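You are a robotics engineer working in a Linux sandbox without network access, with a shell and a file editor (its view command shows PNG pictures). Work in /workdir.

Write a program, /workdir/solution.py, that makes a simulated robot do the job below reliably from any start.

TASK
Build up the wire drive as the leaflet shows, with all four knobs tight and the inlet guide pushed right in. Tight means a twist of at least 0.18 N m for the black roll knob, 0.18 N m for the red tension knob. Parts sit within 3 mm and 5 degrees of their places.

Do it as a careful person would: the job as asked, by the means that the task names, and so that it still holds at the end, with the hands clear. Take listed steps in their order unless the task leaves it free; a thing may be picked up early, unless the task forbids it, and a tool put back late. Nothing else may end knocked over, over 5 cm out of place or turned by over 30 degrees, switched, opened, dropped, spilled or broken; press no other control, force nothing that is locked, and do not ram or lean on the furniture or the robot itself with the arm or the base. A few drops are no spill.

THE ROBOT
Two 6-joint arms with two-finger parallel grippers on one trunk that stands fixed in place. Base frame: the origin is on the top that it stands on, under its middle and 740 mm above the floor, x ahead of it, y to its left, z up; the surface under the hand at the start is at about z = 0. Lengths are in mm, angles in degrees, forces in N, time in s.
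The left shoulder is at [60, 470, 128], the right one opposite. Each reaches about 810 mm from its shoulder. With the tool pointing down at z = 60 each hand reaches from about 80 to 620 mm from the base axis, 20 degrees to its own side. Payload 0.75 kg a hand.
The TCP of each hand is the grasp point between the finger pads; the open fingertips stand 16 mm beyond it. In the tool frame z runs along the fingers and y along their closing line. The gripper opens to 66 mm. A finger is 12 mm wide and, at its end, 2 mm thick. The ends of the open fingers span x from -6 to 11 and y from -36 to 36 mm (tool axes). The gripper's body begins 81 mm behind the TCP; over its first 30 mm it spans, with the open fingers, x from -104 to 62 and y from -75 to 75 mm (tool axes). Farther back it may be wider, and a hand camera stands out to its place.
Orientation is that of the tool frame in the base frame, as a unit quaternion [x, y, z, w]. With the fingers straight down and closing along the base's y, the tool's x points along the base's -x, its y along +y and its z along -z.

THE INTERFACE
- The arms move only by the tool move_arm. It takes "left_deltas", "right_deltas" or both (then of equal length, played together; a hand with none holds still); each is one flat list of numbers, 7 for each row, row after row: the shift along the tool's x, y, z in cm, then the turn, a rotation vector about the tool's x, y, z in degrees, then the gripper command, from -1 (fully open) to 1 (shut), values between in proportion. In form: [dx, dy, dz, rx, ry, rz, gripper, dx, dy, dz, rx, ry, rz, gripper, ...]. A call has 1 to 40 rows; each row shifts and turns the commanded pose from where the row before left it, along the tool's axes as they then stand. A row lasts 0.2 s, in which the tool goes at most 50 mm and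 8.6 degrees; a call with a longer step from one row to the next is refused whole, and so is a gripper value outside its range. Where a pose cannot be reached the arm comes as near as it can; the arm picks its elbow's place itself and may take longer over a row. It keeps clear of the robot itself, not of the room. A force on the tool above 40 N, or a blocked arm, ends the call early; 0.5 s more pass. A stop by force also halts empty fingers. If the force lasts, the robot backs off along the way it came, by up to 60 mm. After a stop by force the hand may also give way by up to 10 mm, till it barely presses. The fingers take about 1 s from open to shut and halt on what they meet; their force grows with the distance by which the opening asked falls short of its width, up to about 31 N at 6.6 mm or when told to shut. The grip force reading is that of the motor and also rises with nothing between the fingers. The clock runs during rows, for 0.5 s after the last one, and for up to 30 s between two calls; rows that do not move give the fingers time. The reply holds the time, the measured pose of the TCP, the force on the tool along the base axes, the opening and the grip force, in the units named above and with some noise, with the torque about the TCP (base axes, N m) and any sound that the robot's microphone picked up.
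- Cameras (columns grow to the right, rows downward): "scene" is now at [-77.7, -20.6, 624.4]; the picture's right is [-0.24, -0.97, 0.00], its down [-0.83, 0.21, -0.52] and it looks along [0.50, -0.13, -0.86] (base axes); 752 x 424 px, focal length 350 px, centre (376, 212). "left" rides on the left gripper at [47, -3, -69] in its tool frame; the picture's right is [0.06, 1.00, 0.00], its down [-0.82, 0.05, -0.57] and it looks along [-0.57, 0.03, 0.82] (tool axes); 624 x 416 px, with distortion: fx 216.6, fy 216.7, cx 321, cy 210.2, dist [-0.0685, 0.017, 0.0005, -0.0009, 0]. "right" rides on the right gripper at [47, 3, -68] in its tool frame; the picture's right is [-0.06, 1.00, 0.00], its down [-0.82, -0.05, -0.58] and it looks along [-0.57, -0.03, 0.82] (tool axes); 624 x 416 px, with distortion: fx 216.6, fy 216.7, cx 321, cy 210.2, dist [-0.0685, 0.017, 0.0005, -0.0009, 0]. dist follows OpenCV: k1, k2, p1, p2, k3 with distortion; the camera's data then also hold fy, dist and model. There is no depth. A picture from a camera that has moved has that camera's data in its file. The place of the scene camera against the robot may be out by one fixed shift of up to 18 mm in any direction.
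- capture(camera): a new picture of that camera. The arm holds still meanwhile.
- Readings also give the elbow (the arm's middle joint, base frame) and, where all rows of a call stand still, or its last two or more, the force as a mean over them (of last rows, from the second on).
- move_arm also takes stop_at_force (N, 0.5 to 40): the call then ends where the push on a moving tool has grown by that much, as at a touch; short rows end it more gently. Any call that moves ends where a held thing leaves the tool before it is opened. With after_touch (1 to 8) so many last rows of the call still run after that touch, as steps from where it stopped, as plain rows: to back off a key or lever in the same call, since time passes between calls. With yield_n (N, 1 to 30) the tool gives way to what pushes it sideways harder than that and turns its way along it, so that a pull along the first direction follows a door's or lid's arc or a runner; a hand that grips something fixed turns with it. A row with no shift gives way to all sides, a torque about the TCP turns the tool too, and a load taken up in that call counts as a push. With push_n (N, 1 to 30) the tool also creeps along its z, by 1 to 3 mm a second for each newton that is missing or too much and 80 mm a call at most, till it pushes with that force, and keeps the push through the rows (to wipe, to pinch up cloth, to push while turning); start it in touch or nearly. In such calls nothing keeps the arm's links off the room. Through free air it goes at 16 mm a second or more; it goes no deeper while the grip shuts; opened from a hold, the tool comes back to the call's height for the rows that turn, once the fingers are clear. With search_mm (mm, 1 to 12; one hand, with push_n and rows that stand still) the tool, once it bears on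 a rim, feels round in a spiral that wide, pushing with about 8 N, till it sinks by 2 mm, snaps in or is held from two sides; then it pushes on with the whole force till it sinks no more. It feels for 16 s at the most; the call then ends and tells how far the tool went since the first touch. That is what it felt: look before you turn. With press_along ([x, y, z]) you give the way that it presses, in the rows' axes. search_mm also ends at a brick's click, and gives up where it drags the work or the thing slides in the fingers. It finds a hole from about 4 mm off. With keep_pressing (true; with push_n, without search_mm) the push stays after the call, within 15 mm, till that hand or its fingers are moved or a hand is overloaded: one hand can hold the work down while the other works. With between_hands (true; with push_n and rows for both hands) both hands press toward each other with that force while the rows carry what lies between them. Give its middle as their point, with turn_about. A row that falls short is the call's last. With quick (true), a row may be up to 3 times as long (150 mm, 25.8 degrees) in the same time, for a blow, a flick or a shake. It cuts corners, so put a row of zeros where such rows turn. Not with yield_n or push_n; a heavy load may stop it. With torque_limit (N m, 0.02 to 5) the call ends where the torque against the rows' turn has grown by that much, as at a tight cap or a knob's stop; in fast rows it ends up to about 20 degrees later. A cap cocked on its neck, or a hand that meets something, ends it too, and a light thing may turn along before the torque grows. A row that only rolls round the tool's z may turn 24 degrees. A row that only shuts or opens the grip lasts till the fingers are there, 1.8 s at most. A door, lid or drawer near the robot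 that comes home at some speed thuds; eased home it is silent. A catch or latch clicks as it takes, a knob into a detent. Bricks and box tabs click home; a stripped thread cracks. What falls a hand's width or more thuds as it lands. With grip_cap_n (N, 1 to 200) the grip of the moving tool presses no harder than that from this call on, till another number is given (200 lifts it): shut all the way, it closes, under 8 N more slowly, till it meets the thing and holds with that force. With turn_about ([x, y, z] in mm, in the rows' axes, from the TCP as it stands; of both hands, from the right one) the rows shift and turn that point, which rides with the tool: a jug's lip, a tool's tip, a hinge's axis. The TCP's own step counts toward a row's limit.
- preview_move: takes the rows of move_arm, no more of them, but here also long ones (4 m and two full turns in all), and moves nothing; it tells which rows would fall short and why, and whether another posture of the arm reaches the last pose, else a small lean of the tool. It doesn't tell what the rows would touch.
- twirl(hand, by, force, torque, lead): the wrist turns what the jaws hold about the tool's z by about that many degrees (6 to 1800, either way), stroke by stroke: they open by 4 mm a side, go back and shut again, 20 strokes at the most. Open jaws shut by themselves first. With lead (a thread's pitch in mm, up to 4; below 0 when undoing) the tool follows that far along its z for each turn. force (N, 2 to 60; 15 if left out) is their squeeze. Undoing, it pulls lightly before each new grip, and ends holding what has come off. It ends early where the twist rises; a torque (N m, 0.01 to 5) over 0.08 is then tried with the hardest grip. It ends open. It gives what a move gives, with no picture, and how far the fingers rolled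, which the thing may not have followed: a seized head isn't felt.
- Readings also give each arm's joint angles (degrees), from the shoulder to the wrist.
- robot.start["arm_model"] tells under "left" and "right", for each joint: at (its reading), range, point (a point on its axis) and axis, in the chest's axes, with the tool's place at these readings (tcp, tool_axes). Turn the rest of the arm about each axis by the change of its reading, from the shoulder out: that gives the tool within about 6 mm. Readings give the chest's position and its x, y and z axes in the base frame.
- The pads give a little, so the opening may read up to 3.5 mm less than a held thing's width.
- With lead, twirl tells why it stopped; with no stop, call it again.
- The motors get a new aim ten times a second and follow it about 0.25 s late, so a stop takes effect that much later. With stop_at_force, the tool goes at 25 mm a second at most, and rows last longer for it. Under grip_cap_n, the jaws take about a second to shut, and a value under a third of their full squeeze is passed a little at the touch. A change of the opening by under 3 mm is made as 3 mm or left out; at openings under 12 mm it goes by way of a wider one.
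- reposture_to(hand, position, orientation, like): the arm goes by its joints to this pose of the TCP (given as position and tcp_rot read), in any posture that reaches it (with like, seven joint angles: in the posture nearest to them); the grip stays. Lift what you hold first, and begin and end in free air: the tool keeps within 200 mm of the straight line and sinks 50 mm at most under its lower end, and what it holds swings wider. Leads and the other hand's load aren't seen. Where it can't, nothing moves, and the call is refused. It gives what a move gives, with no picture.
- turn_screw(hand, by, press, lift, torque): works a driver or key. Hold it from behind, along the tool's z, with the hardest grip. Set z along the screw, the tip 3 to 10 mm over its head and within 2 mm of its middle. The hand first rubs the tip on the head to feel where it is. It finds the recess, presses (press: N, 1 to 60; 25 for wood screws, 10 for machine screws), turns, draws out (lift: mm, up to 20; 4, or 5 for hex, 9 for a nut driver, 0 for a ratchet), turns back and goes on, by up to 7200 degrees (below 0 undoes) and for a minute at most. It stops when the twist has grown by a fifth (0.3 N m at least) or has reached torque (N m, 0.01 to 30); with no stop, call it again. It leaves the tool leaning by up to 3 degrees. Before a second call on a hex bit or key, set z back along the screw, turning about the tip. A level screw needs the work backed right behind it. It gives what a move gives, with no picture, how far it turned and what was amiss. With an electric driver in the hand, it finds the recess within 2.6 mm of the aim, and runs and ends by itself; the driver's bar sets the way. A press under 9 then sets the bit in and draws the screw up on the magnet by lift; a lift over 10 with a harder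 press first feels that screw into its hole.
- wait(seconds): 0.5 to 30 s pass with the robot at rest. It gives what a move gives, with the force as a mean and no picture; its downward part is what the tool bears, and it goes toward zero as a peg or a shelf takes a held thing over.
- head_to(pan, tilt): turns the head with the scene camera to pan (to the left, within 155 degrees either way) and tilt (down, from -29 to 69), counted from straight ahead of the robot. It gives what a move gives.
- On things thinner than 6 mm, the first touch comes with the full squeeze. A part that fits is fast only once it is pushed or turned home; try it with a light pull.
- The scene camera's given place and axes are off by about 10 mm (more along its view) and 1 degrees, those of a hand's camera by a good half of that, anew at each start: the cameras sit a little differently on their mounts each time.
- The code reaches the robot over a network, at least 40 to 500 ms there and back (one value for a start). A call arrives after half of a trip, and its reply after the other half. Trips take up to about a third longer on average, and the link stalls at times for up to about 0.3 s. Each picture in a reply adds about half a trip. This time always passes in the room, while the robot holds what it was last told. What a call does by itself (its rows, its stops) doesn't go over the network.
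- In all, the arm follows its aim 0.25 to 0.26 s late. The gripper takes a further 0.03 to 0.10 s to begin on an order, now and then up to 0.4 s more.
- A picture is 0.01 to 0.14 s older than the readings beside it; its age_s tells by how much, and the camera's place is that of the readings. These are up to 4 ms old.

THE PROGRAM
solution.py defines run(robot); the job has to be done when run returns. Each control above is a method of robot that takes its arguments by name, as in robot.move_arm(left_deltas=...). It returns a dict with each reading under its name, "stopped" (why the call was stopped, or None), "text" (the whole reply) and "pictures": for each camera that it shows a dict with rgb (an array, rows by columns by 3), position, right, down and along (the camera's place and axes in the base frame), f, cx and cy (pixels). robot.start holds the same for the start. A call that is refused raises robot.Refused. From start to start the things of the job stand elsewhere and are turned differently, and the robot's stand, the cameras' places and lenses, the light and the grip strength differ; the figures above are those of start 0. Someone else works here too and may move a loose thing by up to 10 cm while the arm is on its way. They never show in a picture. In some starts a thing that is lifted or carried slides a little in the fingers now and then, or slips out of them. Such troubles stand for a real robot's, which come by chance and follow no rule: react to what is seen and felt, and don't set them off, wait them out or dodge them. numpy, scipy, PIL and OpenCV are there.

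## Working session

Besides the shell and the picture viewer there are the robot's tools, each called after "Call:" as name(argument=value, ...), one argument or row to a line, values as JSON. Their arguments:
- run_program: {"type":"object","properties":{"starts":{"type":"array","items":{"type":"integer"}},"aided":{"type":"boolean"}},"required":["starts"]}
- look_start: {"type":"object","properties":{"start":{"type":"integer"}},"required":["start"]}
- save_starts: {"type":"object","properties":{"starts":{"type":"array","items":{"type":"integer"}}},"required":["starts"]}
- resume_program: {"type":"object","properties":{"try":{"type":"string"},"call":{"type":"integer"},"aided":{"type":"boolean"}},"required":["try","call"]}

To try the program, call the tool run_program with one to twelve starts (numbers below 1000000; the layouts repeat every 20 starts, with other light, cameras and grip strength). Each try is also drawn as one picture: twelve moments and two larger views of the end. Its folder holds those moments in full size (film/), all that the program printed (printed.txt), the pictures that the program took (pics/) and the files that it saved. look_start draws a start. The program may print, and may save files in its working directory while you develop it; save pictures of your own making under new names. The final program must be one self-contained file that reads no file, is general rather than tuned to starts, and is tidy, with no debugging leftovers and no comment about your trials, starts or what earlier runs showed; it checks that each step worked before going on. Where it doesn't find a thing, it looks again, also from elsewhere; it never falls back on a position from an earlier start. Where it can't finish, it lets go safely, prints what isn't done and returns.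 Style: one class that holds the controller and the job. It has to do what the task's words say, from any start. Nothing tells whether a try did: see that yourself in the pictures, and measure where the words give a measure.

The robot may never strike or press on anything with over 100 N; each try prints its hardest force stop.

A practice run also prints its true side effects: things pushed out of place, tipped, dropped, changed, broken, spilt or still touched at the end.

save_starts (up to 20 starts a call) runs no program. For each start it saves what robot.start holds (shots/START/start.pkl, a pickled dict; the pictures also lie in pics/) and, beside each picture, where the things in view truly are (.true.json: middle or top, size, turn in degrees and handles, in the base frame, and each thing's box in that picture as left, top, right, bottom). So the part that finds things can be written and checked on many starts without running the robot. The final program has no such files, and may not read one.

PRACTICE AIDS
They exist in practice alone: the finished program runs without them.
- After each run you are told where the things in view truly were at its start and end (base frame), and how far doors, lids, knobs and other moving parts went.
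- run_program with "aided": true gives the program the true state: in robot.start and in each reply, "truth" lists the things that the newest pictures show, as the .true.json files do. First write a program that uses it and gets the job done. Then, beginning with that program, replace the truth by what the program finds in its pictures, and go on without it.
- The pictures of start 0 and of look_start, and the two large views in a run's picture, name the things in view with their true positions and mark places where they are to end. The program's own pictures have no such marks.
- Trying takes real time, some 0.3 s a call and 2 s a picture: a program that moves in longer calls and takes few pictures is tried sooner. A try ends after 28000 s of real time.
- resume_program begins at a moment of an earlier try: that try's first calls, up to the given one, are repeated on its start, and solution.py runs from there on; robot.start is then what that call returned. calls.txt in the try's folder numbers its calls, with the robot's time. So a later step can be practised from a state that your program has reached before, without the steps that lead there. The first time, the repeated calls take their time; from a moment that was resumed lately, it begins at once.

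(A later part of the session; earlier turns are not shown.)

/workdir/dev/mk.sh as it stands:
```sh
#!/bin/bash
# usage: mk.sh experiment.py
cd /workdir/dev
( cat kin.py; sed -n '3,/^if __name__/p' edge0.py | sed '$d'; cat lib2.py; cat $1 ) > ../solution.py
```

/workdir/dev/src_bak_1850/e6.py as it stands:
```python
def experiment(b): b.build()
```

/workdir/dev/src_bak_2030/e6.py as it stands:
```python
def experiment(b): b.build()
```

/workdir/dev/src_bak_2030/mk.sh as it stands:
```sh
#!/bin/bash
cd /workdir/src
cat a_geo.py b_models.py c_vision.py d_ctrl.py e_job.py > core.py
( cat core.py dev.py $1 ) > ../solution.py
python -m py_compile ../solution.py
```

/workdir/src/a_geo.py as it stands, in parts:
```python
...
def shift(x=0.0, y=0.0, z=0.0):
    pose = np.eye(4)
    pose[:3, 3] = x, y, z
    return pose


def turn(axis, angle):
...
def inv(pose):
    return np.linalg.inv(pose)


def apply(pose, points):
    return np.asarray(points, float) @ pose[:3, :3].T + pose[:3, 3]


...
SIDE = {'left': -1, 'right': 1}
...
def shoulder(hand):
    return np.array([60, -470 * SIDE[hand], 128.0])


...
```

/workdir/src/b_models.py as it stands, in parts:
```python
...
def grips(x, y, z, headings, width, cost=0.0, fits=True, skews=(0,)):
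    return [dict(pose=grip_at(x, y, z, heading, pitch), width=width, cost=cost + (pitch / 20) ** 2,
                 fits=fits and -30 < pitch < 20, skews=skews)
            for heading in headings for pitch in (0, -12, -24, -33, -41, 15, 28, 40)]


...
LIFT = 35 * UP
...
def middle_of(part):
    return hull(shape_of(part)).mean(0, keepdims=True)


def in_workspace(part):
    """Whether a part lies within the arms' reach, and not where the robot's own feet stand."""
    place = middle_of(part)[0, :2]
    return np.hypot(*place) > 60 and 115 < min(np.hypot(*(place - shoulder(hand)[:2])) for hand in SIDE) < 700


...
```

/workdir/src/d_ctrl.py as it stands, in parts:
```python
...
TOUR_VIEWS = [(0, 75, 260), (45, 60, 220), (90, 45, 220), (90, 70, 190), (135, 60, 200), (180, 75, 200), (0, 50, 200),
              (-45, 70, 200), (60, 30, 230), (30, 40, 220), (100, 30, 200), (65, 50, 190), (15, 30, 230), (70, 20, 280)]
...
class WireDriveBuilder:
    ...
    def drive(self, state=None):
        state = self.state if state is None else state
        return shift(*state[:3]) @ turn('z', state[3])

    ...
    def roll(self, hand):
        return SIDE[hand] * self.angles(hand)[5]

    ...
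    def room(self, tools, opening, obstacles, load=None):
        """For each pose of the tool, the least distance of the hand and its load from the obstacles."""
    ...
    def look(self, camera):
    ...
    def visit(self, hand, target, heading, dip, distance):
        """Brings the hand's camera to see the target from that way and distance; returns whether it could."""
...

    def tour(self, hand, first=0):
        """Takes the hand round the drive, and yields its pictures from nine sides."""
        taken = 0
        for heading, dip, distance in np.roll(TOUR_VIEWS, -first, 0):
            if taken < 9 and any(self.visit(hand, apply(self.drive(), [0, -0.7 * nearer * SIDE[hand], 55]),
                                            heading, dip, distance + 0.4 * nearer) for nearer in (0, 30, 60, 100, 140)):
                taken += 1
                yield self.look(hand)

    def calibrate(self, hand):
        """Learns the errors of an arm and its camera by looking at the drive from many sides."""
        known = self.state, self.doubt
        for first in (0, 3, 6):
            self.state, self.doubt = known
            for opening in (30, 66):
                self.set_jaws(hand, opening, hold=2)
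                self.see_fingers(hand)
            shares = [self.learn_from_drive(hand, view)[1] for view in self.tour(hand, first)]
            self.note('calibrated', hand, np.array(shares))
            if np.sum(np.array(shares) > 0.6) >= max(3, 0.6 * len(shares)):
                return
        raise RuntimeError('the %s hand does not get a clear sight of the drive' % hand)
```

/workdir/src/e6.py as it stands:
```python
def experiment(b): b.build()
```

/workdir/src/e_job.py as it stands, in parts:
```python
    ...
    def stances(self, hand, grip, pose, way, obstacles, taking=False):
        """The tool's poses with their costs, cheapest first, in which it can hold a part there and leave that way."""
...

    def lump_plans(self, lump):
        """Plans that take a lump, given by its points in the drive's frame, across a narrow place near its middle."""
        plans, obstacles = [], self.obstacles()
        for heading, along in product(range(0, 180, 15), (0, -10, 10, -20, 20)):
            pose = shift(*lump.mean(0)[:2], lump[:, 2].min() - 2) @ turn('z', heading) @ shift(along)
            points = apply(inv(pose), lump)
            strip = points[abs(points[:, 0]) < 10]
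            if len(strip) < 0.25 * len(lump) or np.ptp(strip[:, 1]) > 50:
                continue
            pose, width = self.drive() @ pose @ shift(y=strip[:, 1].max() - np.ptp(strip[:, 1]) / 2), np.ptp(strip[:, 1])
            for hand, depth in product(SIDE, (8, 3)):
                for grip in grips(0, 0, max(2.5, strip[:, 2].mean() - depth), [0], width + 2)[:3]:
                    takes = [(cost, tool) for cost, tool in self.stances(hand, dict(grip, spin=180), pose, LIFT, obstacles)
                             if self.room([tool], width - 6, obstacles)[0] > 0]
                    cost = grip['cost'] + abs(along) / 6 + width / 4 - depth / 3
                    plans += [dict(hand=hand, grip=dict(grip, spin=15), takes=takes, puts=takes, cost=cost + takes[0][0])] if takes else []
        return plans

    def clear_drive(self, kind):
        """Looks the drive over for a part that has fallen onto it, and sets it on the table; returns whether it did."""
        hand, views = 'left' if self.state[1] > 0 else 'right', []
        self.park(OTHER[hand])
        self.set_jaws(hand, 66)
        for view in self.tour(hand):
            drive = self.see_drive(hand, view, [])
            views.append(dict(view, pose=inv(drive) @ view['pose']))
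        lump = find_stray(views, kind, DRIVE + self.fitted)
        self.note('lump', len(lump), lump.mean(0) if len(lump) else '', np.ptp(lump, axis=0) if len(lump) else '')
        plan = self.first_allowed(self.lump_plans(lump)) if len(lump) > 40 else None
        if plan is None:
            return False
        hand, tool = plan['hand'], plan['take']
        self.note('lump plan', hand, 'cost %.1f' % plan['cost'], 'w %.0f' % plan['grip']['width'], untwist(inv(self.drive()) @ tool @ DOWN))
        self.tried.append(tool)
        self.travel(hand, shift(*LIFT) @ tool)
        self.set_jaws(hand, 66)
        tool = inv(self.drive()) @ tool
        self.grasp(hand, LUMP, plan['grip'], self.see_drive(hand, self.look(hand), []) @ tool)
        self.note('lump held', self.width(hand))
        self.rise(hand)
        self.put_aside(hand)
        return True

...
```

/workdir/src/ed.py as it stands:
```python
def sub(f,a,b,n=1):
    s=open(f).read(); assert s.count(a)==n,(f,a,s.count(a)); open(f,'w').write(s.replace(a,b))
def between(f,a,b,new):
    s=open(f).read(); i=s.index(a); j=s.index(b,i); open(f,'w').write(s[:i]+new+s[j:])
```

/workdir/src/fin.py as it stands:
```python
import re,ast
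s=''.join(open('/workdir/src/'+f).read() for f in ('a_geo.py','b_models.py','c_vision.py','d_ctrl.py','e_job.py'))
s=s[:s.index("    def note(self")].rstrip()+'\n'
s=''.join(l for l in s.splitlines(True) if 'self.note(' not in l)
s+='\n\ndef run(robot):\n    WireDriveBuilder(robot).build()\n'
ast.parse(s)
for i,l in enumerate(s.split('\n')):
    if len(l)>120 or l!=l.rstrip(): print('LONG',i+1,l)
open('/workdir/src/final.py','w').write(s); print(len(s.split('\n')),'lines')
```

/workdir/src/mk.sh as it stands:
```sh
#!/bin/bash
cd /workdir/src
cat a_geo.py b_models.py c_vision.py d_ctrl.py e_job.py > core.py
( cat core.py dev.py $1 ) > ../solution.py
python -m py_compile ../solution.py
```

```bash
cd /workdir/src; cat a_geo.py; cat du.py; cat sh.py; cat sb.sh; cat pr.sh; ls /workdir /workdir/runs 2>/dev/null | tail -60
```

```text
"""Builds up the wire drive in the order of its leaflet.

Lengths are in mm and angles in degrees. A pose is a 4 x 4 matrix.
"""
from itertools import product

import cv2
import numpy as np
from scipy import ndimage
from scipy.spatial.transform import Rotation

# ---------------------------------------------------------------- poses


def twist(d):
    """The pose of a shift (first three numbers) and a rotation vector (last three)."""
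    pose = np.eye(4)
    pose[:3, :3] = cv2.Rodrigues(np.radians(np.asarray(d[3:], float)))[0]
    pose[:3, 3] = d[:3]
    return pose


def untwist(pose):
    return np.r_[pose[:3, 3], Rotation.from_matrix(pose[:3, :3]).as_rotvec(degrees=True)]


def shift(x=0.0, y=0.0, z=0.0):
    pose = np.eye(4)
    pose[:3, 3] = x, y, z
    return pose


def turn(axis, angle):
    i, j = {'x': (1, 2), 'y': (2, 0), 'z': (0, 1)}[axis]
    pose = np.eye(4)
    pose[i, i] = pose[j, j] = np.cos(np.radians(angle))
    pose[j, i] = np.sin(np.radians(angle))
    pose[i, j] = -pose[j, i]
    return pose


def inv(pose):
    return np.linalg.inv(pose)


def apply(pose, points):
    return np.asarray(points, float) @ pose[:3, :3].T + pose[:3, 3]


def unit(v):
    return v / (np.linalg.norm(v, axis=-1, keepdims=True) + 1e-12)


def wrap(angle, period=360):
    return (angle + period / 2) % period - period / 2


def yaw_of(pose):
    return np.degrees(np.arctan2(pose[1, 0] - pose[0, 1], pose[0, 0] + pose[1, 1]))


def tilt_of(pose):
    return np.degrees(np.arccos(np.clip(pose[2, 2], -1, 1)))


def spread(*deviations):
    return np.diag(np.square(np.array(deviations, float)))


def spread_at(covariance, pose):
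    """The same doubt, told in a frame that has that pose in the first."""
    slopes = np.transpose([untwist(inv(pose) @ twist(d) @ pose) / 0.01 for d in np.eye(6) * 0.01])
    return slopes @ covariance @ slopes.T


def levelled(pose):
    return shift(*pose[:3, 3]) @ turn('z', yaw_of(pose))


def apart(a, b):
    return np.linalg.norm(a[:3, 3] - b[:3, 3])


def askew(a, b):
    return np.degrees(np.arccos(np.clip(((a[:3, :3] * b[:3, :3]).sum() - 1) / 2, -1, 1)))


# ---------------------------------------------------------------- the arms

SIDE = {'left': -1, 'right': 1}
UPPER_ARM, FOREARM, HAND_LENGTH, ELBOW_BEND = 305.9, 300.0, 199.7, 11.31
JOINT_LOW = np.array([-175, -104, 2, -175, 7, -175.0])  # The wrist stays bent, so that it cannot flip over.
JOINT_HIGH = np.array([79, 70, 152, 175, 126, 175.0])  # Beyond these the arm meets its own base.
DOWN = turn('y', 180)
OTHER = {'left': 'right', 'right': 'left'}
CAMERA_MOUNT = {'left': twist([47.3, -2.9, -67.8, -28.075, -26.413, 83.595]),
                'right': twist([46.95, 2.5, -68.2, -26.872, -28.505, 90.184])}


def shoulder(hand):
    return np.array([60, -470 * SIDE[hand], 128.0])


def forward(hand, q):
    """The tool's pose at the joint angles q."""
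    s = SIDE[hand]
    return (shift(*shoulder(hand)) @ turn('z', s * q[0]) @ turn('y', q[1] + ELBOW_BEND)
            @ shift(z=UPPER_ARM) @ turn('y', q[2] - 90 - ELBOW_BEND) @ shift(FOREARM)
            @ turn('x', s * q[3]) @ turn('y', q[4]) @ turn('x', s * q[5])
            @ shift(HAND_LENGTH) @ turn('y', 90))


def joints(hand, pose):
    """The joint angles, elbow up, for a pose of the tool; None if it is too far away."""
    s = SIDE[hand]
    wrist = pose[:3, 3] - pose[:3, 2] * HAND_LENGTH - shoulder(hand)
    d = np.linalg.norm(wrist)
    if not 60 < d < UPPER_ARM + FOREARM - 0.2:
        return None
    waist = np.degrees(np.arctan2(wrist[1], wrist[0]))
    lift = np.degrees(np.arccos((UPPER_ARM ** 2 + d * d - FOREARM ** 2) / (2 * UPPER_ARM * d)))
    inner = np.degrees(np.arccos((UPPER_ARM ** 2 + FOREARM ** 2 - d * d) / (2 * UPPER_ARM * FOREARM)))
    q1 = 90 - np.degrees(np.arcsin(wrist[2] / d)) - lift - ELBOW_BEND
    q2 = 180 - inner + ELBOW_BEND
    m = (turn('z', waist) @ turn('y', q1 + q2 - 90)).T @ pose @ turn('y', -90)
    q3, q4, q5 = np.degrees([np.arctan2(m[1, 0], -m[2, 0]), np.arccos(np.clip(m[0, 0], -1, 1)),
                             np.arctan2(m[0, 1], m[0, 2])])
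    return np.array([s * waist, q1, q2, s * q3, q4, s * q5])


def motor_aim(hand, q, lag):
    """The commanded pose at which the joints rest at q; lag (-1 to 1) is their place within friction."""
    reach = np.hypot(*(forward(hand, q)[:2, 3] - shoulder(hand)[:2]))
    friction = np.array([0.1, 0.15 + 0.0013 * reach, 0.38, 0.2, 0.25, 0.18])
    sag = np.array([0, friction[1] + 0.2, 0.45, 0, 0, 0])
    return forward(hand, q - sag - lag * friction)


# ---------------------------------------------------------------- shapes
#
# A shape is a list of convex solids. Each solid carries marks: points on its edges, by which it is
# found in a picture. A mark is a row of: point (3), direction (3), the normals of the two faces
# that meet there (3 + 3), the edge's rounding, and its weight as an outline and as a crease.


def marks_along(a, b, n1, n2, rounding=0.0, weights=(1, 0.5), step=2.5, trim=1.5):
    a, b = np.array(a, float), np.array(b, float)
    length = np.linalg.norm(b - a) - 2 * trim
    count = max(1, int(length / step))
    points = a + np.outer(trim + length * (np.arange(count) + 0.5) / count, unit(b - a))
    return np.c_[points, np.tile(np.r_[unit(b - a), n1, n2, rounding, weights], (count, 1))]


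def marks_around(radius, z, face, side, rounding=0.0, weights=(1, 0.5), centre=(0, 0)):
    """Marks on a circle where a face (+1 up, -1 down) meets a wall (side 1) or just ends (side 0)."""
    count = max(12, int(radius * 3.5))
    angle = np.arange(count) * 2 * np.pi / count
    out = np.c_[np.cos(angle), np.sin(angle), 0 * angle]
    up = np.tile([0, 0, face], (count, 1))
    points = out * (radius - rounding) + [*centre, z - face * rounding]
    return np.c_[points, np.cross([0, 0, 1], out), up, out if side else up,
                 np.tile([rounding, *weights], (count, 1))]


def prism(outline, z0, z1, colour, at=np.eye(4), rounding=0.0, weights=(1, 0.5), holes=(), step=2.5):
    """An upright prism on an anticlockwise outline, with holes (x, y, radius) in its top."""
    outline = np.array(outline, float)
    along = unit(np.roll(outline, -1, 0) - outline)
    normals = np.c_[along[:, 1], -along[:, 0], 0 * along[:, 0]]
    before = np.roll(normals, 1, 0)
    corners = np.c_[outline, 0 * along[:, 0]]
    core = corners - rounding * (normals + before) / (1 + (normals * before).sum(1))[:, None]
    low, high = core + [0, 0, z0 + rounding], core + [0, 0, z1 - rounding]
    marks = [marks_around(r, z1, 1, 0, weights=(0, 1), centre=(x, y)) for x, y, r in holes]
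    for i, normal in enumerate(normals):
        j = (i + 1) % len(normals)
        marks += [marks_along(low[i], high[i], before[i], normal, rounding, weights, step),
                  marks_along(high[i], high[j], [0, 0, 1], normal, rounding, weights, step),
                  marks_along(low[i], low[j], [0, 0, -1], normal, rounding, weights, step)]
    rim = np.linspace(corners, np.roll(corners, -1, 0), 4, endpoint=False).reshape(-1, 3)
    return dict(at=at, colour=colour, marks=np.vstack(marks), z=(z0, z1), corners=corners, rim=rim, holes=holes,
                normals=normals, offsets=(normals * corners).sum(1), slack=0.3 + 0.35 * rounding,
                size=np.hypot(np.hypot(*outline.T).max(), max(-z0, z1)))


def box(x, y, z, colour, **options):
    return prism([(x[0], y[0]), (x[1], y[0]), (x[1], y[1]), (x[0], y[1])], *z, colour, **options)


def rod(radius, z0, z1, colour, at=np.eye(4), show='side top foot', rounding=0.0, holes=(), weight=1.0):
    """An upright cylinder; show names the edges that are sharp enough to be looked for."""
    marks = [np.zeros((0, 15))] + [marks_around(r, z1, 1, 0, weights=(0, 1)) for r in holes]
    if 'top' in show:
        marks.append(marks_around(radius, z1, 1, 1, rounding, (weight, weight / 2)))
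    if 'foot' in show:
        marks.append(marks_around(radius, z0, -1, 1, rounding, (weight, 0)))
    rim = np.array([turn('z', angle)[:3, 0] * radius for angle in range(0, 360, 30)])
    return dict(at=at, colour=colour, marks=np.vstack(marks), z=(z0, z1), radius=radius, rim=rim,
                holes=[(0, 0, r) for r in holes], side=weight * ('side' in show), slack=0.3 + 0.35 * rounding,
                size=np.hypot(radius, max(-z0, z1)))


def placed(shape, pose):
    return [dict(solid, at=pose @ solid['at']) for solid in shape]


def hull(shape):
    """Points on the upper and lower rims of the shape's solids."""
    return np.vstack([apply(solid['at'], solid['rim'] + [0, 0, z]) for solid in shape for z in solid['z']])


def solid_edges(solid, eye):
    """Points, directions, outward normals (zero on creases) and weights of the edges facing the eye."""
    eye = apply(inv(solid['at']), eye)
    m = solid['marks']
    a, b = (((eye - m[:, :3]) * m[:, i:i + 3]).sum(1, keepdims=True) for i in (6, 9))
    crease = (a > 0) & (b > 0)
    normals = unit(np.where(crease, m[:, 6:9] + m[:, 9:12], abs(b) * m[:, 6:9] + abs(a) * m[:, 9:12]))
    weights = np.where(crease, m[:, 14:], m[:, 13:14] * ((a > 0) | (b > 0)))
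    rows = [np.c_[m[:, :3] + m[:, 12:13] * normals, m[:, 3:6], normals * ~crease, weights]]
    if solid.get('side') and np.hypot(*eye[:2]) > 1.2 * solid['radius']:
        z = np.arange(solid['z'][0] + 1.5, solid['z'][1] - 1, 2)
        for sign in (-1, 1):
            angle = np.arctan2(eye[1], eye[0]) + sign * np.arccos(solid['radius'] / np.hypot(*eye[:2]))
            out = np.array([np.cos(angle), np.sin(angle), 0])
            rows.append(np.c_[out * solid['radius'] + np.outer(z, [0, 0, 1]),
                              np.tile(np.r_[0, 0, 1, out, solid['side']], (len(z), 1))])
    rows = np.vstack(rows)
    rows = rows[rows[:, 9] > 0]
    axes = solid['at'][:3, :3].T
    return np.c_[apply(solid['at'], rows[:, :3]), rows[:, 3:6] @ axes, rows[:, 6:9] @ axes, rows[:, 9]]


def ray_entry(solid, eye, points, grow=0.0):
    """Where the rays from the eye (0) to the points (1) enter the solid; inf where they miss it."""
    back = inv(solid['at'])
    eye = apply(back, eye)
    rays = apply(back, points) - eye + 1e-9
    ends = (np.array(solid['z']) + [-grow, grow] - eye[2]) / rays[:, 2:]
    enter, leave = ends.min(1), ends.max(1)
    if 'radius' in solid:
        a, b = (rays[:, :2] ** 2).sum(1), rays[:, :2] @ eye[:2]
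        root = np.sqrt(np.maximum(b * b - a * (eye[:2] @ eye[:2] - (solid['radius'] + grow) ** 2), 0))
        enter, leave = np.maximum(enter, (-b - root) / a), np.minimum(leave, (-b + root) / a)
    else:
        rate = rays @ solid['normals'].T
        cuts = (solid['offsets'] + grow - solid['normals'] @ eye) / rate
        enter = np.maximum(enter, np.where(rate < 0, cuts, -np.inf).max(1))
        leave = np.minimum(leave, np.where(rate > 0, cuts, np.inf).min(1))
    return np.where((enter < leave) & (leave > 0), enter, np.inf)


def gap_to(shape, points):
    """The distance of each point from the shape, below zero inside it."""
    gaps = np.full(len(points), np.inf)
    for solid in shape:
        p = apply(inv(solid['at']), points)
        if 'radius' in solid:
            across = np.hypot(p[:, 0], p[:, 1]) - solid['radius']
        else:
            across = (p @ solid['normals'].T - solid['offsets']).max(1)
        along = np.maximum(solid['z'][0] - p[:, 2], p[:, 2] - solid['z'][1])
        outside = np.hypot(np.maximum(across, 0), np.maximum(along, 0))
        gaps = np.minimum(gaps, outside + np.minimum(np.maximum(across, along), 0))
    return gaps


import sys,pickle,json,glob; sys.path.insert(0,'/workdir/src'); sys.path.append('/workdir/dev')
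exec(''.join(open('/workdir/src/'+f).read() for f in ('a_geo.py','b_models.py','c_vision.py','d_ctrl.py','e_job.py')))
from mont import mont
np.set_printoptions(precision=2, suppress=True, linewidth=200, legacy='1.25')
def load(run):
    L=pickle.load(open(f'/workdir/runs/{run}/log.pkl','rb'))
    for e in L:
        if e['kind']=='pic' and 'png' in e['view']: e['view']['rgb']=cv2.imdecode(np.frombuffer(e['view'].pop('png'),np.uint8),1)
    return L
def picd(run): return {e['no']:e for e in load(run) if e['kind']=='pic'}
def show(run,nos,cols=3,w=624,crop=None):
    P=picd(run); ims=[]
    for n in nos:
        im=bgr(P[n]); im=im if P[n]['h']=='scene' else im[::-1,::-1]
        if crop and P[n]['h']!='scene': im=im[crop[1]:crop[3],crop[0]:crop[2]]
        h=int(w*(crop[3]-crop[1])/(crop[2]-crop[0])) if crop else w*2//3
        im=cv2.resize((255*(im/255.)**.8).astype(np.uint8),(w,h),interpolation=cv2.INTER_CUBIC); cv2.putText(im,'#%d'%n,(4,20),0,.7,(0,255,255),2); ims.append(im)
    while len(ims)%cols: ims.append(ims[0]*0)
    cv2.imwrite('/workdir/v/a.png',np.vstack([np.hstack(ims[i:i+cols]) for i in range(0,len(ims),cols)]))
def builder(run,label):
    import zlib
    e=[e for e in load(run) if e['kind']=='snap' and e['label']==label][-1]
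    class R: start=e['r']
    b=WireDriveBuilder(R); b.__dict__.update(pickle.loads(zlib.decompress(e['data']))); return b
def pics(run,tag=None): return [e for e in load(run) if e['kind']=='pic' and (tag is None or e.get('tag')==tag)]
def bgr(e): return np.ascontiguousarray((e['view'] if 'view' in e else e)['rgb'][...,::-1])
def rd(r,h):
    M=shift(*r[h+'_position']); M[:3,:3]=Rotation.from_quat(r[h+'_tcp_rot']).as_matrix(); return M
def mkview(e):
    v=dict(e['view']); v['edges']=edge_channels(v['rgb']); h=e['h']
    v['free']=~finger_mask(v,e['mount'],e['r'][h+'_width']) if h in SIDE else np.ones(v['rgb'].shape[:2],bool); return v
def draw(v,items,centre=None,half=60,sc=3.5,gam=.7):
    im=cv2.resize((255*(v['rgb'][...,::-1]/255.)**gam).astype(np.uint8),None,fx=sc,fy=sc,interpolation=cv2.INTER_CUBIC)
    for pts,col in items:
        for p in project(v,pts): cv2.circle(im,tuple(np.round(((p+.5)*sc-.5)*16).astype(int)),18,col,-1,cv2.LINE_AA,4)
    if centre is not None:
        u=project(v,centre); im=cv2.getRectSubPix(im,(int(2*half*sc),)*2,tuple(map(float,u*sc)))
    return np.ascontiguousarray(im[::-1,::-1])
def joint(build,par,free,views,Ms,priors,S,schedule,prior=2.0):
    """refine model parameters and poses; the edges' motion per parameter is found by nearest marks"""
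    from scipy.spatial import cKDTree
    par=dict(par); p0=dict(par); Si=np.linalg.inv(S)
    for rng in schedule:
        shape=build(par); n=len(free); N=n+6*len(Ms); obs=[]
        alt=[build(dict(par,**{k:par[k]+0.004})) for k in free]
        for v,M in zip(views,Ms):
            rows=visible_edges(v,shape,M); eye=inv(M)[:3,3]; P=rows[:,:3]; dX=[]
            for a in alt:
                Q=np.vstack([solid_edges(s,eye) for s in a])[:,:3]; d,i=cKDTree(Q).query(P); dX.append((Q[i]-P)/0.004*(d<0.02)[:,None])
            px=project(v,apply(M,P)); al=unit(project(v,apply(M,P+.1*rows[:,3:6]))-px); nr=al[:,::-1]*[-1,1]
            off,g=find_edges(v['edges'],px,nr,rng,False); obs.append((P,np.array(dX),px+nr*off[:,None],nr,rows[:,9]*np.minimum(g/12,1)))
        dp=np.zeros(n)
        for it in range(4):
            H=np.zeros((N,N)); g=np.zeros(N); R=[]
            for j,(v,(P,dX,uv,nr,w0)) in enumerate(zip(views,obs)):
                M=Ms[j]; X=P+np.tensordot(dp,dX,1); f=lambda M,X:((project(v,apply(M,X))-uv)*nr).sum(1); r=f(M,X); R.append(r[w0>0])
                J=np.array([(f(M,X+.01*d)-r)/.01 for d in dX]+[(f(M@twist(d),X)-r)/.01 for d in np.eye(6)*.01]).T
                s=max(.5,rng*.45); w=w0/(1+(r/s)**2)/(1.5*s)**2; ix=np.r_[np.arange(n),n+6*j+np.arange(6)]
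                H[np.ix_(ix,ix)]+=J.T@(J*w[:,None]); g[ix]+=J.T@(w*r); ix=ix[n:]; H[np.ix_(ix,ix)]+=Si; g[ix]+=Si@untwist(inv(priors[j])@M)
            H[np.arange(n),np.arange(n)]+=1/prior**2; g[:n]+=(dp+[par[k]-p0[k] for k in free])/prior**2
            d=-np.linalg.solve(H,g); dp+=d[:n]
            for j in range(len(Ms)): Ms[j]=Ms[j]@twist(d[n+6*j:n+6*j+6])
        for k,x in zip(free,dp): par[k]+=x
    R=np.concatenate(R); print('inl',(np.abs(R)<0.7).mean().round(3),'med',np.median(np.abs(R)).round(3),{k:round(float(v),2) for k,v in par.items()})
    return par,Ms
KIND={'centre guide':('centre guide',90,(0,0)),'drive gear':('gear',0,(0,0)),'blue feed roll':('feed roll',0,(0,0)),'black roll knob':('black knob',0,(0,0)),'red tension knob':('red knob',0,(0,0)),'pressure arm':('pressure arm',90,(15,0)),'inlet guide':('inlet guide',-90,(0,5.5))}
def truepose(t): k,y,o=KIND[t['name']]; return k,shift(*t['centre'][:2])@turn('z',t['yaw']+y)@shift(*o)
def rays(v,px):
    K=np.array([[v['f'],0,v['cx']],[0,v.get('fy',v['f']),v['cy']],[0,0,1]]); u=cv2.undistortPoints(np.asarray(px,float)[:,None],K,np.array(v.get('dist',np.zeros(5)),float))[:,0]; return np.c_[u,np.ones(len(u))]
def shot(s,cam):
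    from scipy.optimize import least_squares
    d=pickle.load(open(f'/workdir/shots/{s}/start.pkl','rb')); v=dict(d['pictures'][cam]); C=shift(*v['position']); C[:3,:3]=Rotation.from_matrix(np.transpose([v['right'],v['down'],v['along']])).as_matrix()
    th=[t for t in json.load(open(f'/workdir/shots/{s}/pics/000_{cam}.true.json'))['things'] if t['name'] in KIND and 'box' in t]; H,W=v['rgb'].shape[:2]
    th=[t for t in th if t['box'][0]>3 and t['box'][1]>3 and t['box'][2]<W-3 and t['box'][3]<H-3]; v['nominal']=C
    if len(th)<4: return None,None
    pts=[np.vstack([apply(truepose(t)[1]@so['at'],so['marks'][:,:3]) for so in SHAPES[truepose(t)[0]]]) for t in th]
    def res(y):
        A=inv(C@twist(y)); r=[]
        for t,p in zip(th,pts): u=project(v,apply(A,p)); r+=list((u.min(0)+u.max(0))/2-(np.add(t['box'][:2],t['box'][2:])/2-.5))
        return np.r_[r,y/([15]*3+[3]*3)]
    r=least_squares(res,np.zeros(6),loss='soft_l1'); v['pose']=C@twist(r.x); v['edges']=edge_channels(v['rgb'])
    v['free']=np.ones((H,W),bool) if cam=='scene' else ~finger_mask(v,CAMERA_MOUNT[cam]@shift(z=5),62); v['res']=np.median(abs(r.fun[:-6]))
    return v,th
def trace(run,a,b,hand):
    L=load(run); st=None
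    for e in L:
        if e['kind']=='pic':
            st=e['state']
            if a<=locals().get('n',0)<=b: print('   pic',e['no'])
        if 'n' in e: n=e['n']
        if 'n' in e and a<=n<=b and 'r' in e:
            class R: start=e['r']
            B=WireDriveBuilder(R); B.state=st; T=inv(B.drive())@B.tool(hand); k=e['args']; d=np.reshape(k.get(hand+'_deltas',[0]*7),(-1,7))
            print(n,'rows',len(d),'sum',d[:,:6].sum(0)*[10,10,10,1,1,1],{x:y for x,y in k.items() if 'deltas' not in x and x!='press_along'},'->',T[:3,3],'tilt %.1f roll %.0f'%(tilt_of(T@DOWN),B.roll(hand)),'w',e['r'][hand+'_width'],'F',e['r'][hand+'_wrist_force'],(e['r']['stopped'] or '')[11:70])
def scatter(series,xl,yl,title='',size=(310,250)):
    im=np.full((size[1],size[0],3),255,np.uint8); f=lambda x,y:(int((x-xl[0])/(xl[1]-xl[0])*size[0]),int((yl[1]-y)/(yl[1]-yl[0])*size[1]))
    cv2.line(im,f(xl[0],0),f(xl[1],0),(190,)*3); cv2.line(im,f(0,yl[0]),f(0,yl[1]),(190,)*3)
    for (X,Y),c in zip(series,[(0,0,255),(255,0,0),(0,150,0),(0,0,0),(200,0,200)]):
        for x,y in zip(X,Y): cv2.circle(im,f(np.clip(x,-1e4,1e4),np.clip(y,-1e4,1e4)),1,c,-1)
    cv2.putText(im,'%s x%.2g..%.2g y%.2g..%.2g'%(title,*xl,*yl),(3,12),0,.4,(0,0,0)); cv2.rectangle(im,(0,0),(size[0]-1,size[1]-1),(0,0,0)); return im
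def grid(ims,cols): cv2.imwrite('/workdir/v/a.png',np.vstack([np.hstack(ims[i:i+cols]) for i in range(0,len(ims),cols)]))
def jac(h,q):
    T=forward(h,q); J=[]
    for d in np.eye(6)*1e-3:
        U=forward(h,q+d); J.append(np.r_[(U-T)[:3,3]/1000, Rotation.from_matrix(U[:3,:3]@T[:3,:3].T).as_rotvec()]/np.radians(1e-3))
    return np.array(J)
def tr(run,p0,p1,hand=None):
    L=load(run); n=[i for i,e in enumerate(L) if e['kind']=='pic' and e['no'] in (p0,p1)]; hand=hand or L[n[0]]['h']
    a=[e['n'] for e in L[n[0]:n[1]] if 'n' in e]; trace(run,a[0],a[-1],hand)
from du import *
a=sys.argv; c='-c' in a; a=[x for x in a if x!='-c']; n=[int(x) for x in a[2:]]
show(a[1],n,cols=min(len(n),4 if c else 3),w=480 if c else 624,crop=(180,130,440,390) if c else None)
#!/bin/bash
cd /workdir/runs; for r in $1_*; do e=$(grep -E "^(The drive is built|Not fitted|KeyError|Traceback)" $r/printed.txt | cut -c1-50); echo "$r $e :: $(grep -B1 SETBACK $r/printed.txt | grep -v -E 'SETBACK|^--' | sed 's/stopped in row.*left the tool.*/DROP/; s/the part //' | cut -c1-56 | uniq -c | tr -s ' ' | tr '\n' ';') drops $(grep -c '^    \[c.*left the tool' $r/printed.txt) tw $(awk '/twist/{if($3>p)p=$3} /== STEP/{if(p)printf "%s ",p; p=0}' $r/printed.txt)"; done
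#!/bin/bash
sed 's/ *$//; s/ stops so far.*//' /workdir/runs/$1/printed.txt | grep -v '^    \[c[0-9]* t=[0-9]*\]$' | cut -c1-${W:-300}
031_start153
031_start154
031_start155
031_start156
031_start157
031_start158
031_start159
031_start160
031_start161
031_start162
031_start163
032_start160
033_start164
033_start165
033_start166
033_start167
033_start168
033_start169
033_start170
033_start171
033_start172
033_start173
033_start174
033_start175
034_start176
034_start177
034_start178
034_start179
034_start180
034_start181
034_start182
034_start183
034_start184
034_start185
034_start186
034_start187
035_start160
035_start161
035_start162
035_start163
035_start164
035_start165
035_start166
035_start167
035_start168
035_start169
035_start170
035_start186
036_start140
036_start141
036_start142
036_start143
036_start144
036_start145
036_start146
036_start147
036_start148
036_start149
036_start150
036_start151
```

```bash
cd /workdir/src; python sh.py 036_start142 139 143 189; cp /workdir/v/a.png /workdir/v/b.png; python sh.py 036_start149 245 248 252
```

```text
(no output)
```

View /workdir/v/b.png

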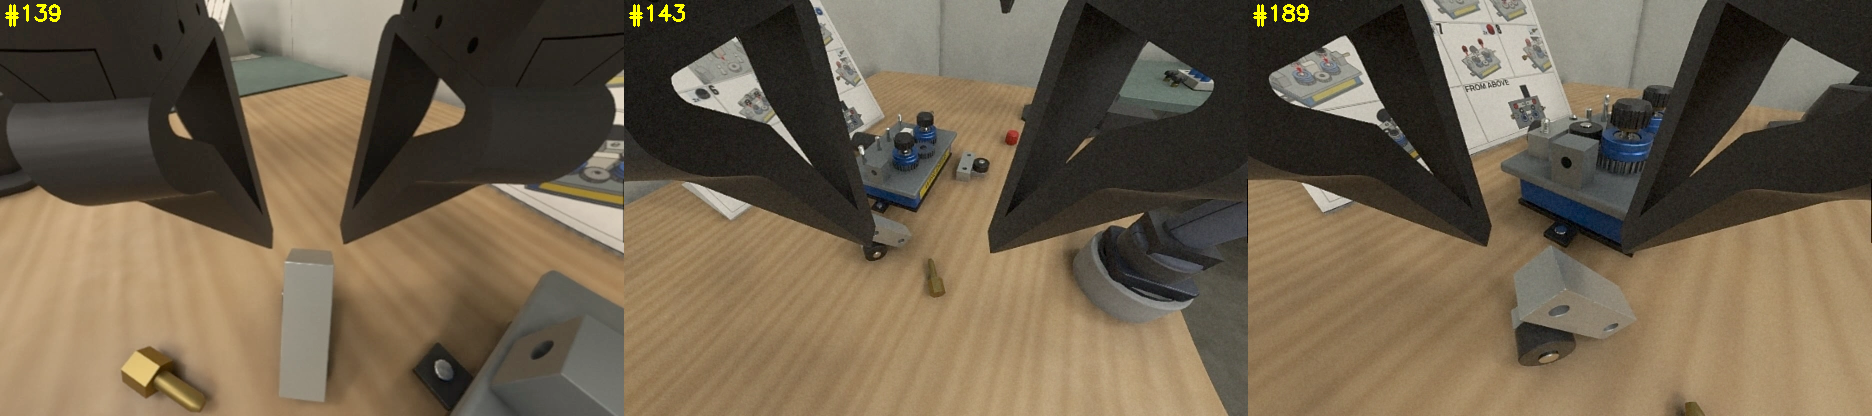

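View /workdir/v/a.png

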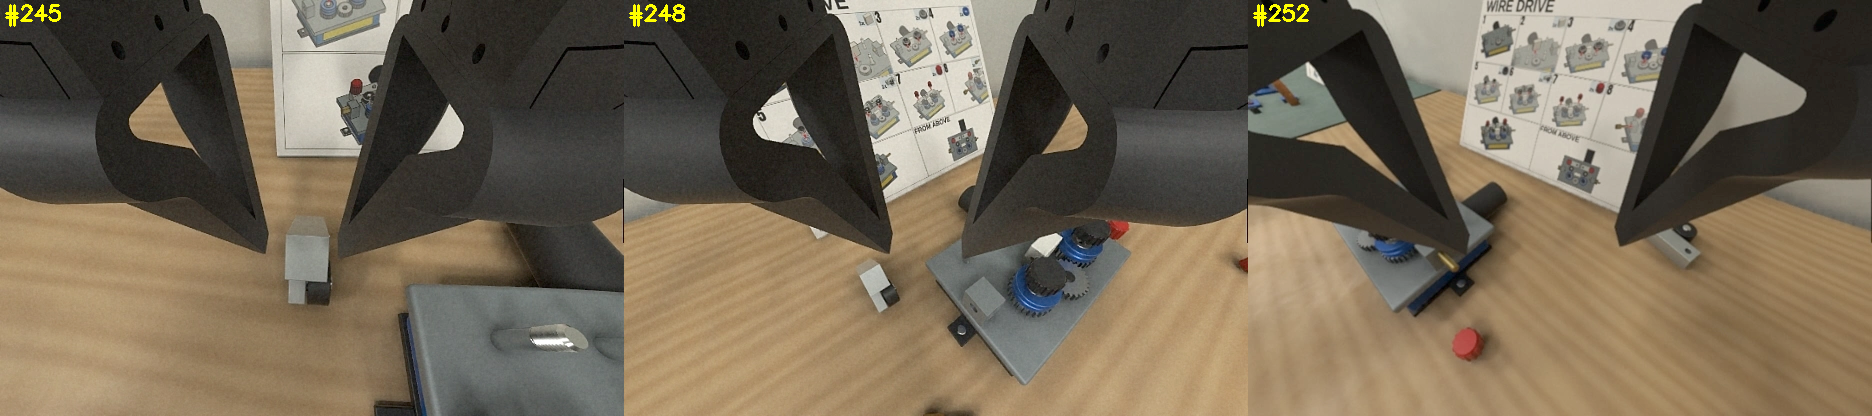

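```bash
cd /workdir/src; cat ed.py; python - <<'E'
from ed import *
sub('b_models.py','''    """Whether a part lies within the arms' reach, and not where the robot's own feet stand."""
    place = middle_of(part)[0, :2]
    return np.hypot(*place) > 60 and 115 < min(np.hypot(*(place - shoulder(hand)[:2])) for hand in SIDE) < 700
''','''    """Whether a part lies on the table within the arms' reach, and not where the robot's own feet stand."""
    place = middle_of(part)[0, :2]
    reach = min(np.hypot(*(place - shoulder(hand)[:2])) for hand in SIDE)
    return np.hypot(*place) > 60 and abs(place[1]) < 520 and 115 < reach < 700
''')
between('e_job.py','    def lump_plans','    def clear_drive','''    def lump_plans(self, lump):
        """Plans that take a lump, given by its points in the drive's frame, across a narrow place near its middle."""
        plans, obstacles = [], self.obstacles()
        for heading, along in product(range(0, 180, 15), (0, -10, 10, -20, 20)):
            pose = shift(*lump.mean(0)[:2], lump[:, 2].min() - 2) @ turn('z', heading) @ shift(along)
            points = apply(inv(pose), lump)
            strip = points[abs(points[:, 0]) < 10]
            if len(strip) < 0.25 * len(lump) or np.ptp(strip[:, 1]) > 50:
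                continue
            width = np.ptp(strip[:, 1])
            pose = self.drive() @ pose @ shift(y=strip[:, 1].max() - width / 2)
            for hand, depth in product(SIDE, (8, 3)):
                for grip in grips(0, 0, max(2.5, strip[:, 2].mean() - depth), [0], width + 2)[:3]:
                    takes = self.stances(hand, dict(grip, spin=180), pose, LIFT, obstacles)
                    takes = [(cost, tool) for cost, tool in takes if self.room([tool], width - 6, obstacles)[0] > 0]
                    if takes:
                        cost = takes[0][0] + grip['cost'] + abs(along) / 6 + width / 4 - depth / 3
                        plans.append(dict(hand=hand, grip=dict(grip, spin=15), takes=takes, puts=takes, cost=cost))
        return plans

''')
between('d_ctrl.py','    def tour(','    def calibrate','''    def tour(self, hand, first=0):
        """Takes the hand round the drive, and yields its pictures from nine sides."""
        taken = 0
        for heading, dip, distance in np.roll(TOUR_VIEWS, -first, 0):
            aims = [(apply(self.drive(), [0, -0.7 * nearer * SIDE[hand], 55]), heading, dip, distance + 0.4 * nearer)
                    for nearer in (0, 30, 60, 100, 140)]
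            if taken < 9 and any(self.visit(hand, *aim) for aim in aims):
                taken += 1
                yield self.look(hand)

''')
E
python fin.py
```

```text
def sub(f,a,b,n=1):
    s=open(f).read(); assert s.count(a)==n,(f,a,s.count(a)); open(f,'w').write(s.replace(a,b))
def between(f,a,b,new):
    s=open(f).read(); i=s.index(a); j=s.index(b,i); open(f,'w').write(s[:i]+new+s[j:])
1853 lines
```

```bash
cd /workdir/src; ./mk.sh e6.py; mkdir -p /workdir/dev/src_bak_2200 && cp *.py /workdir/dev/src_bak_2200/
```

```text
(no output)
```

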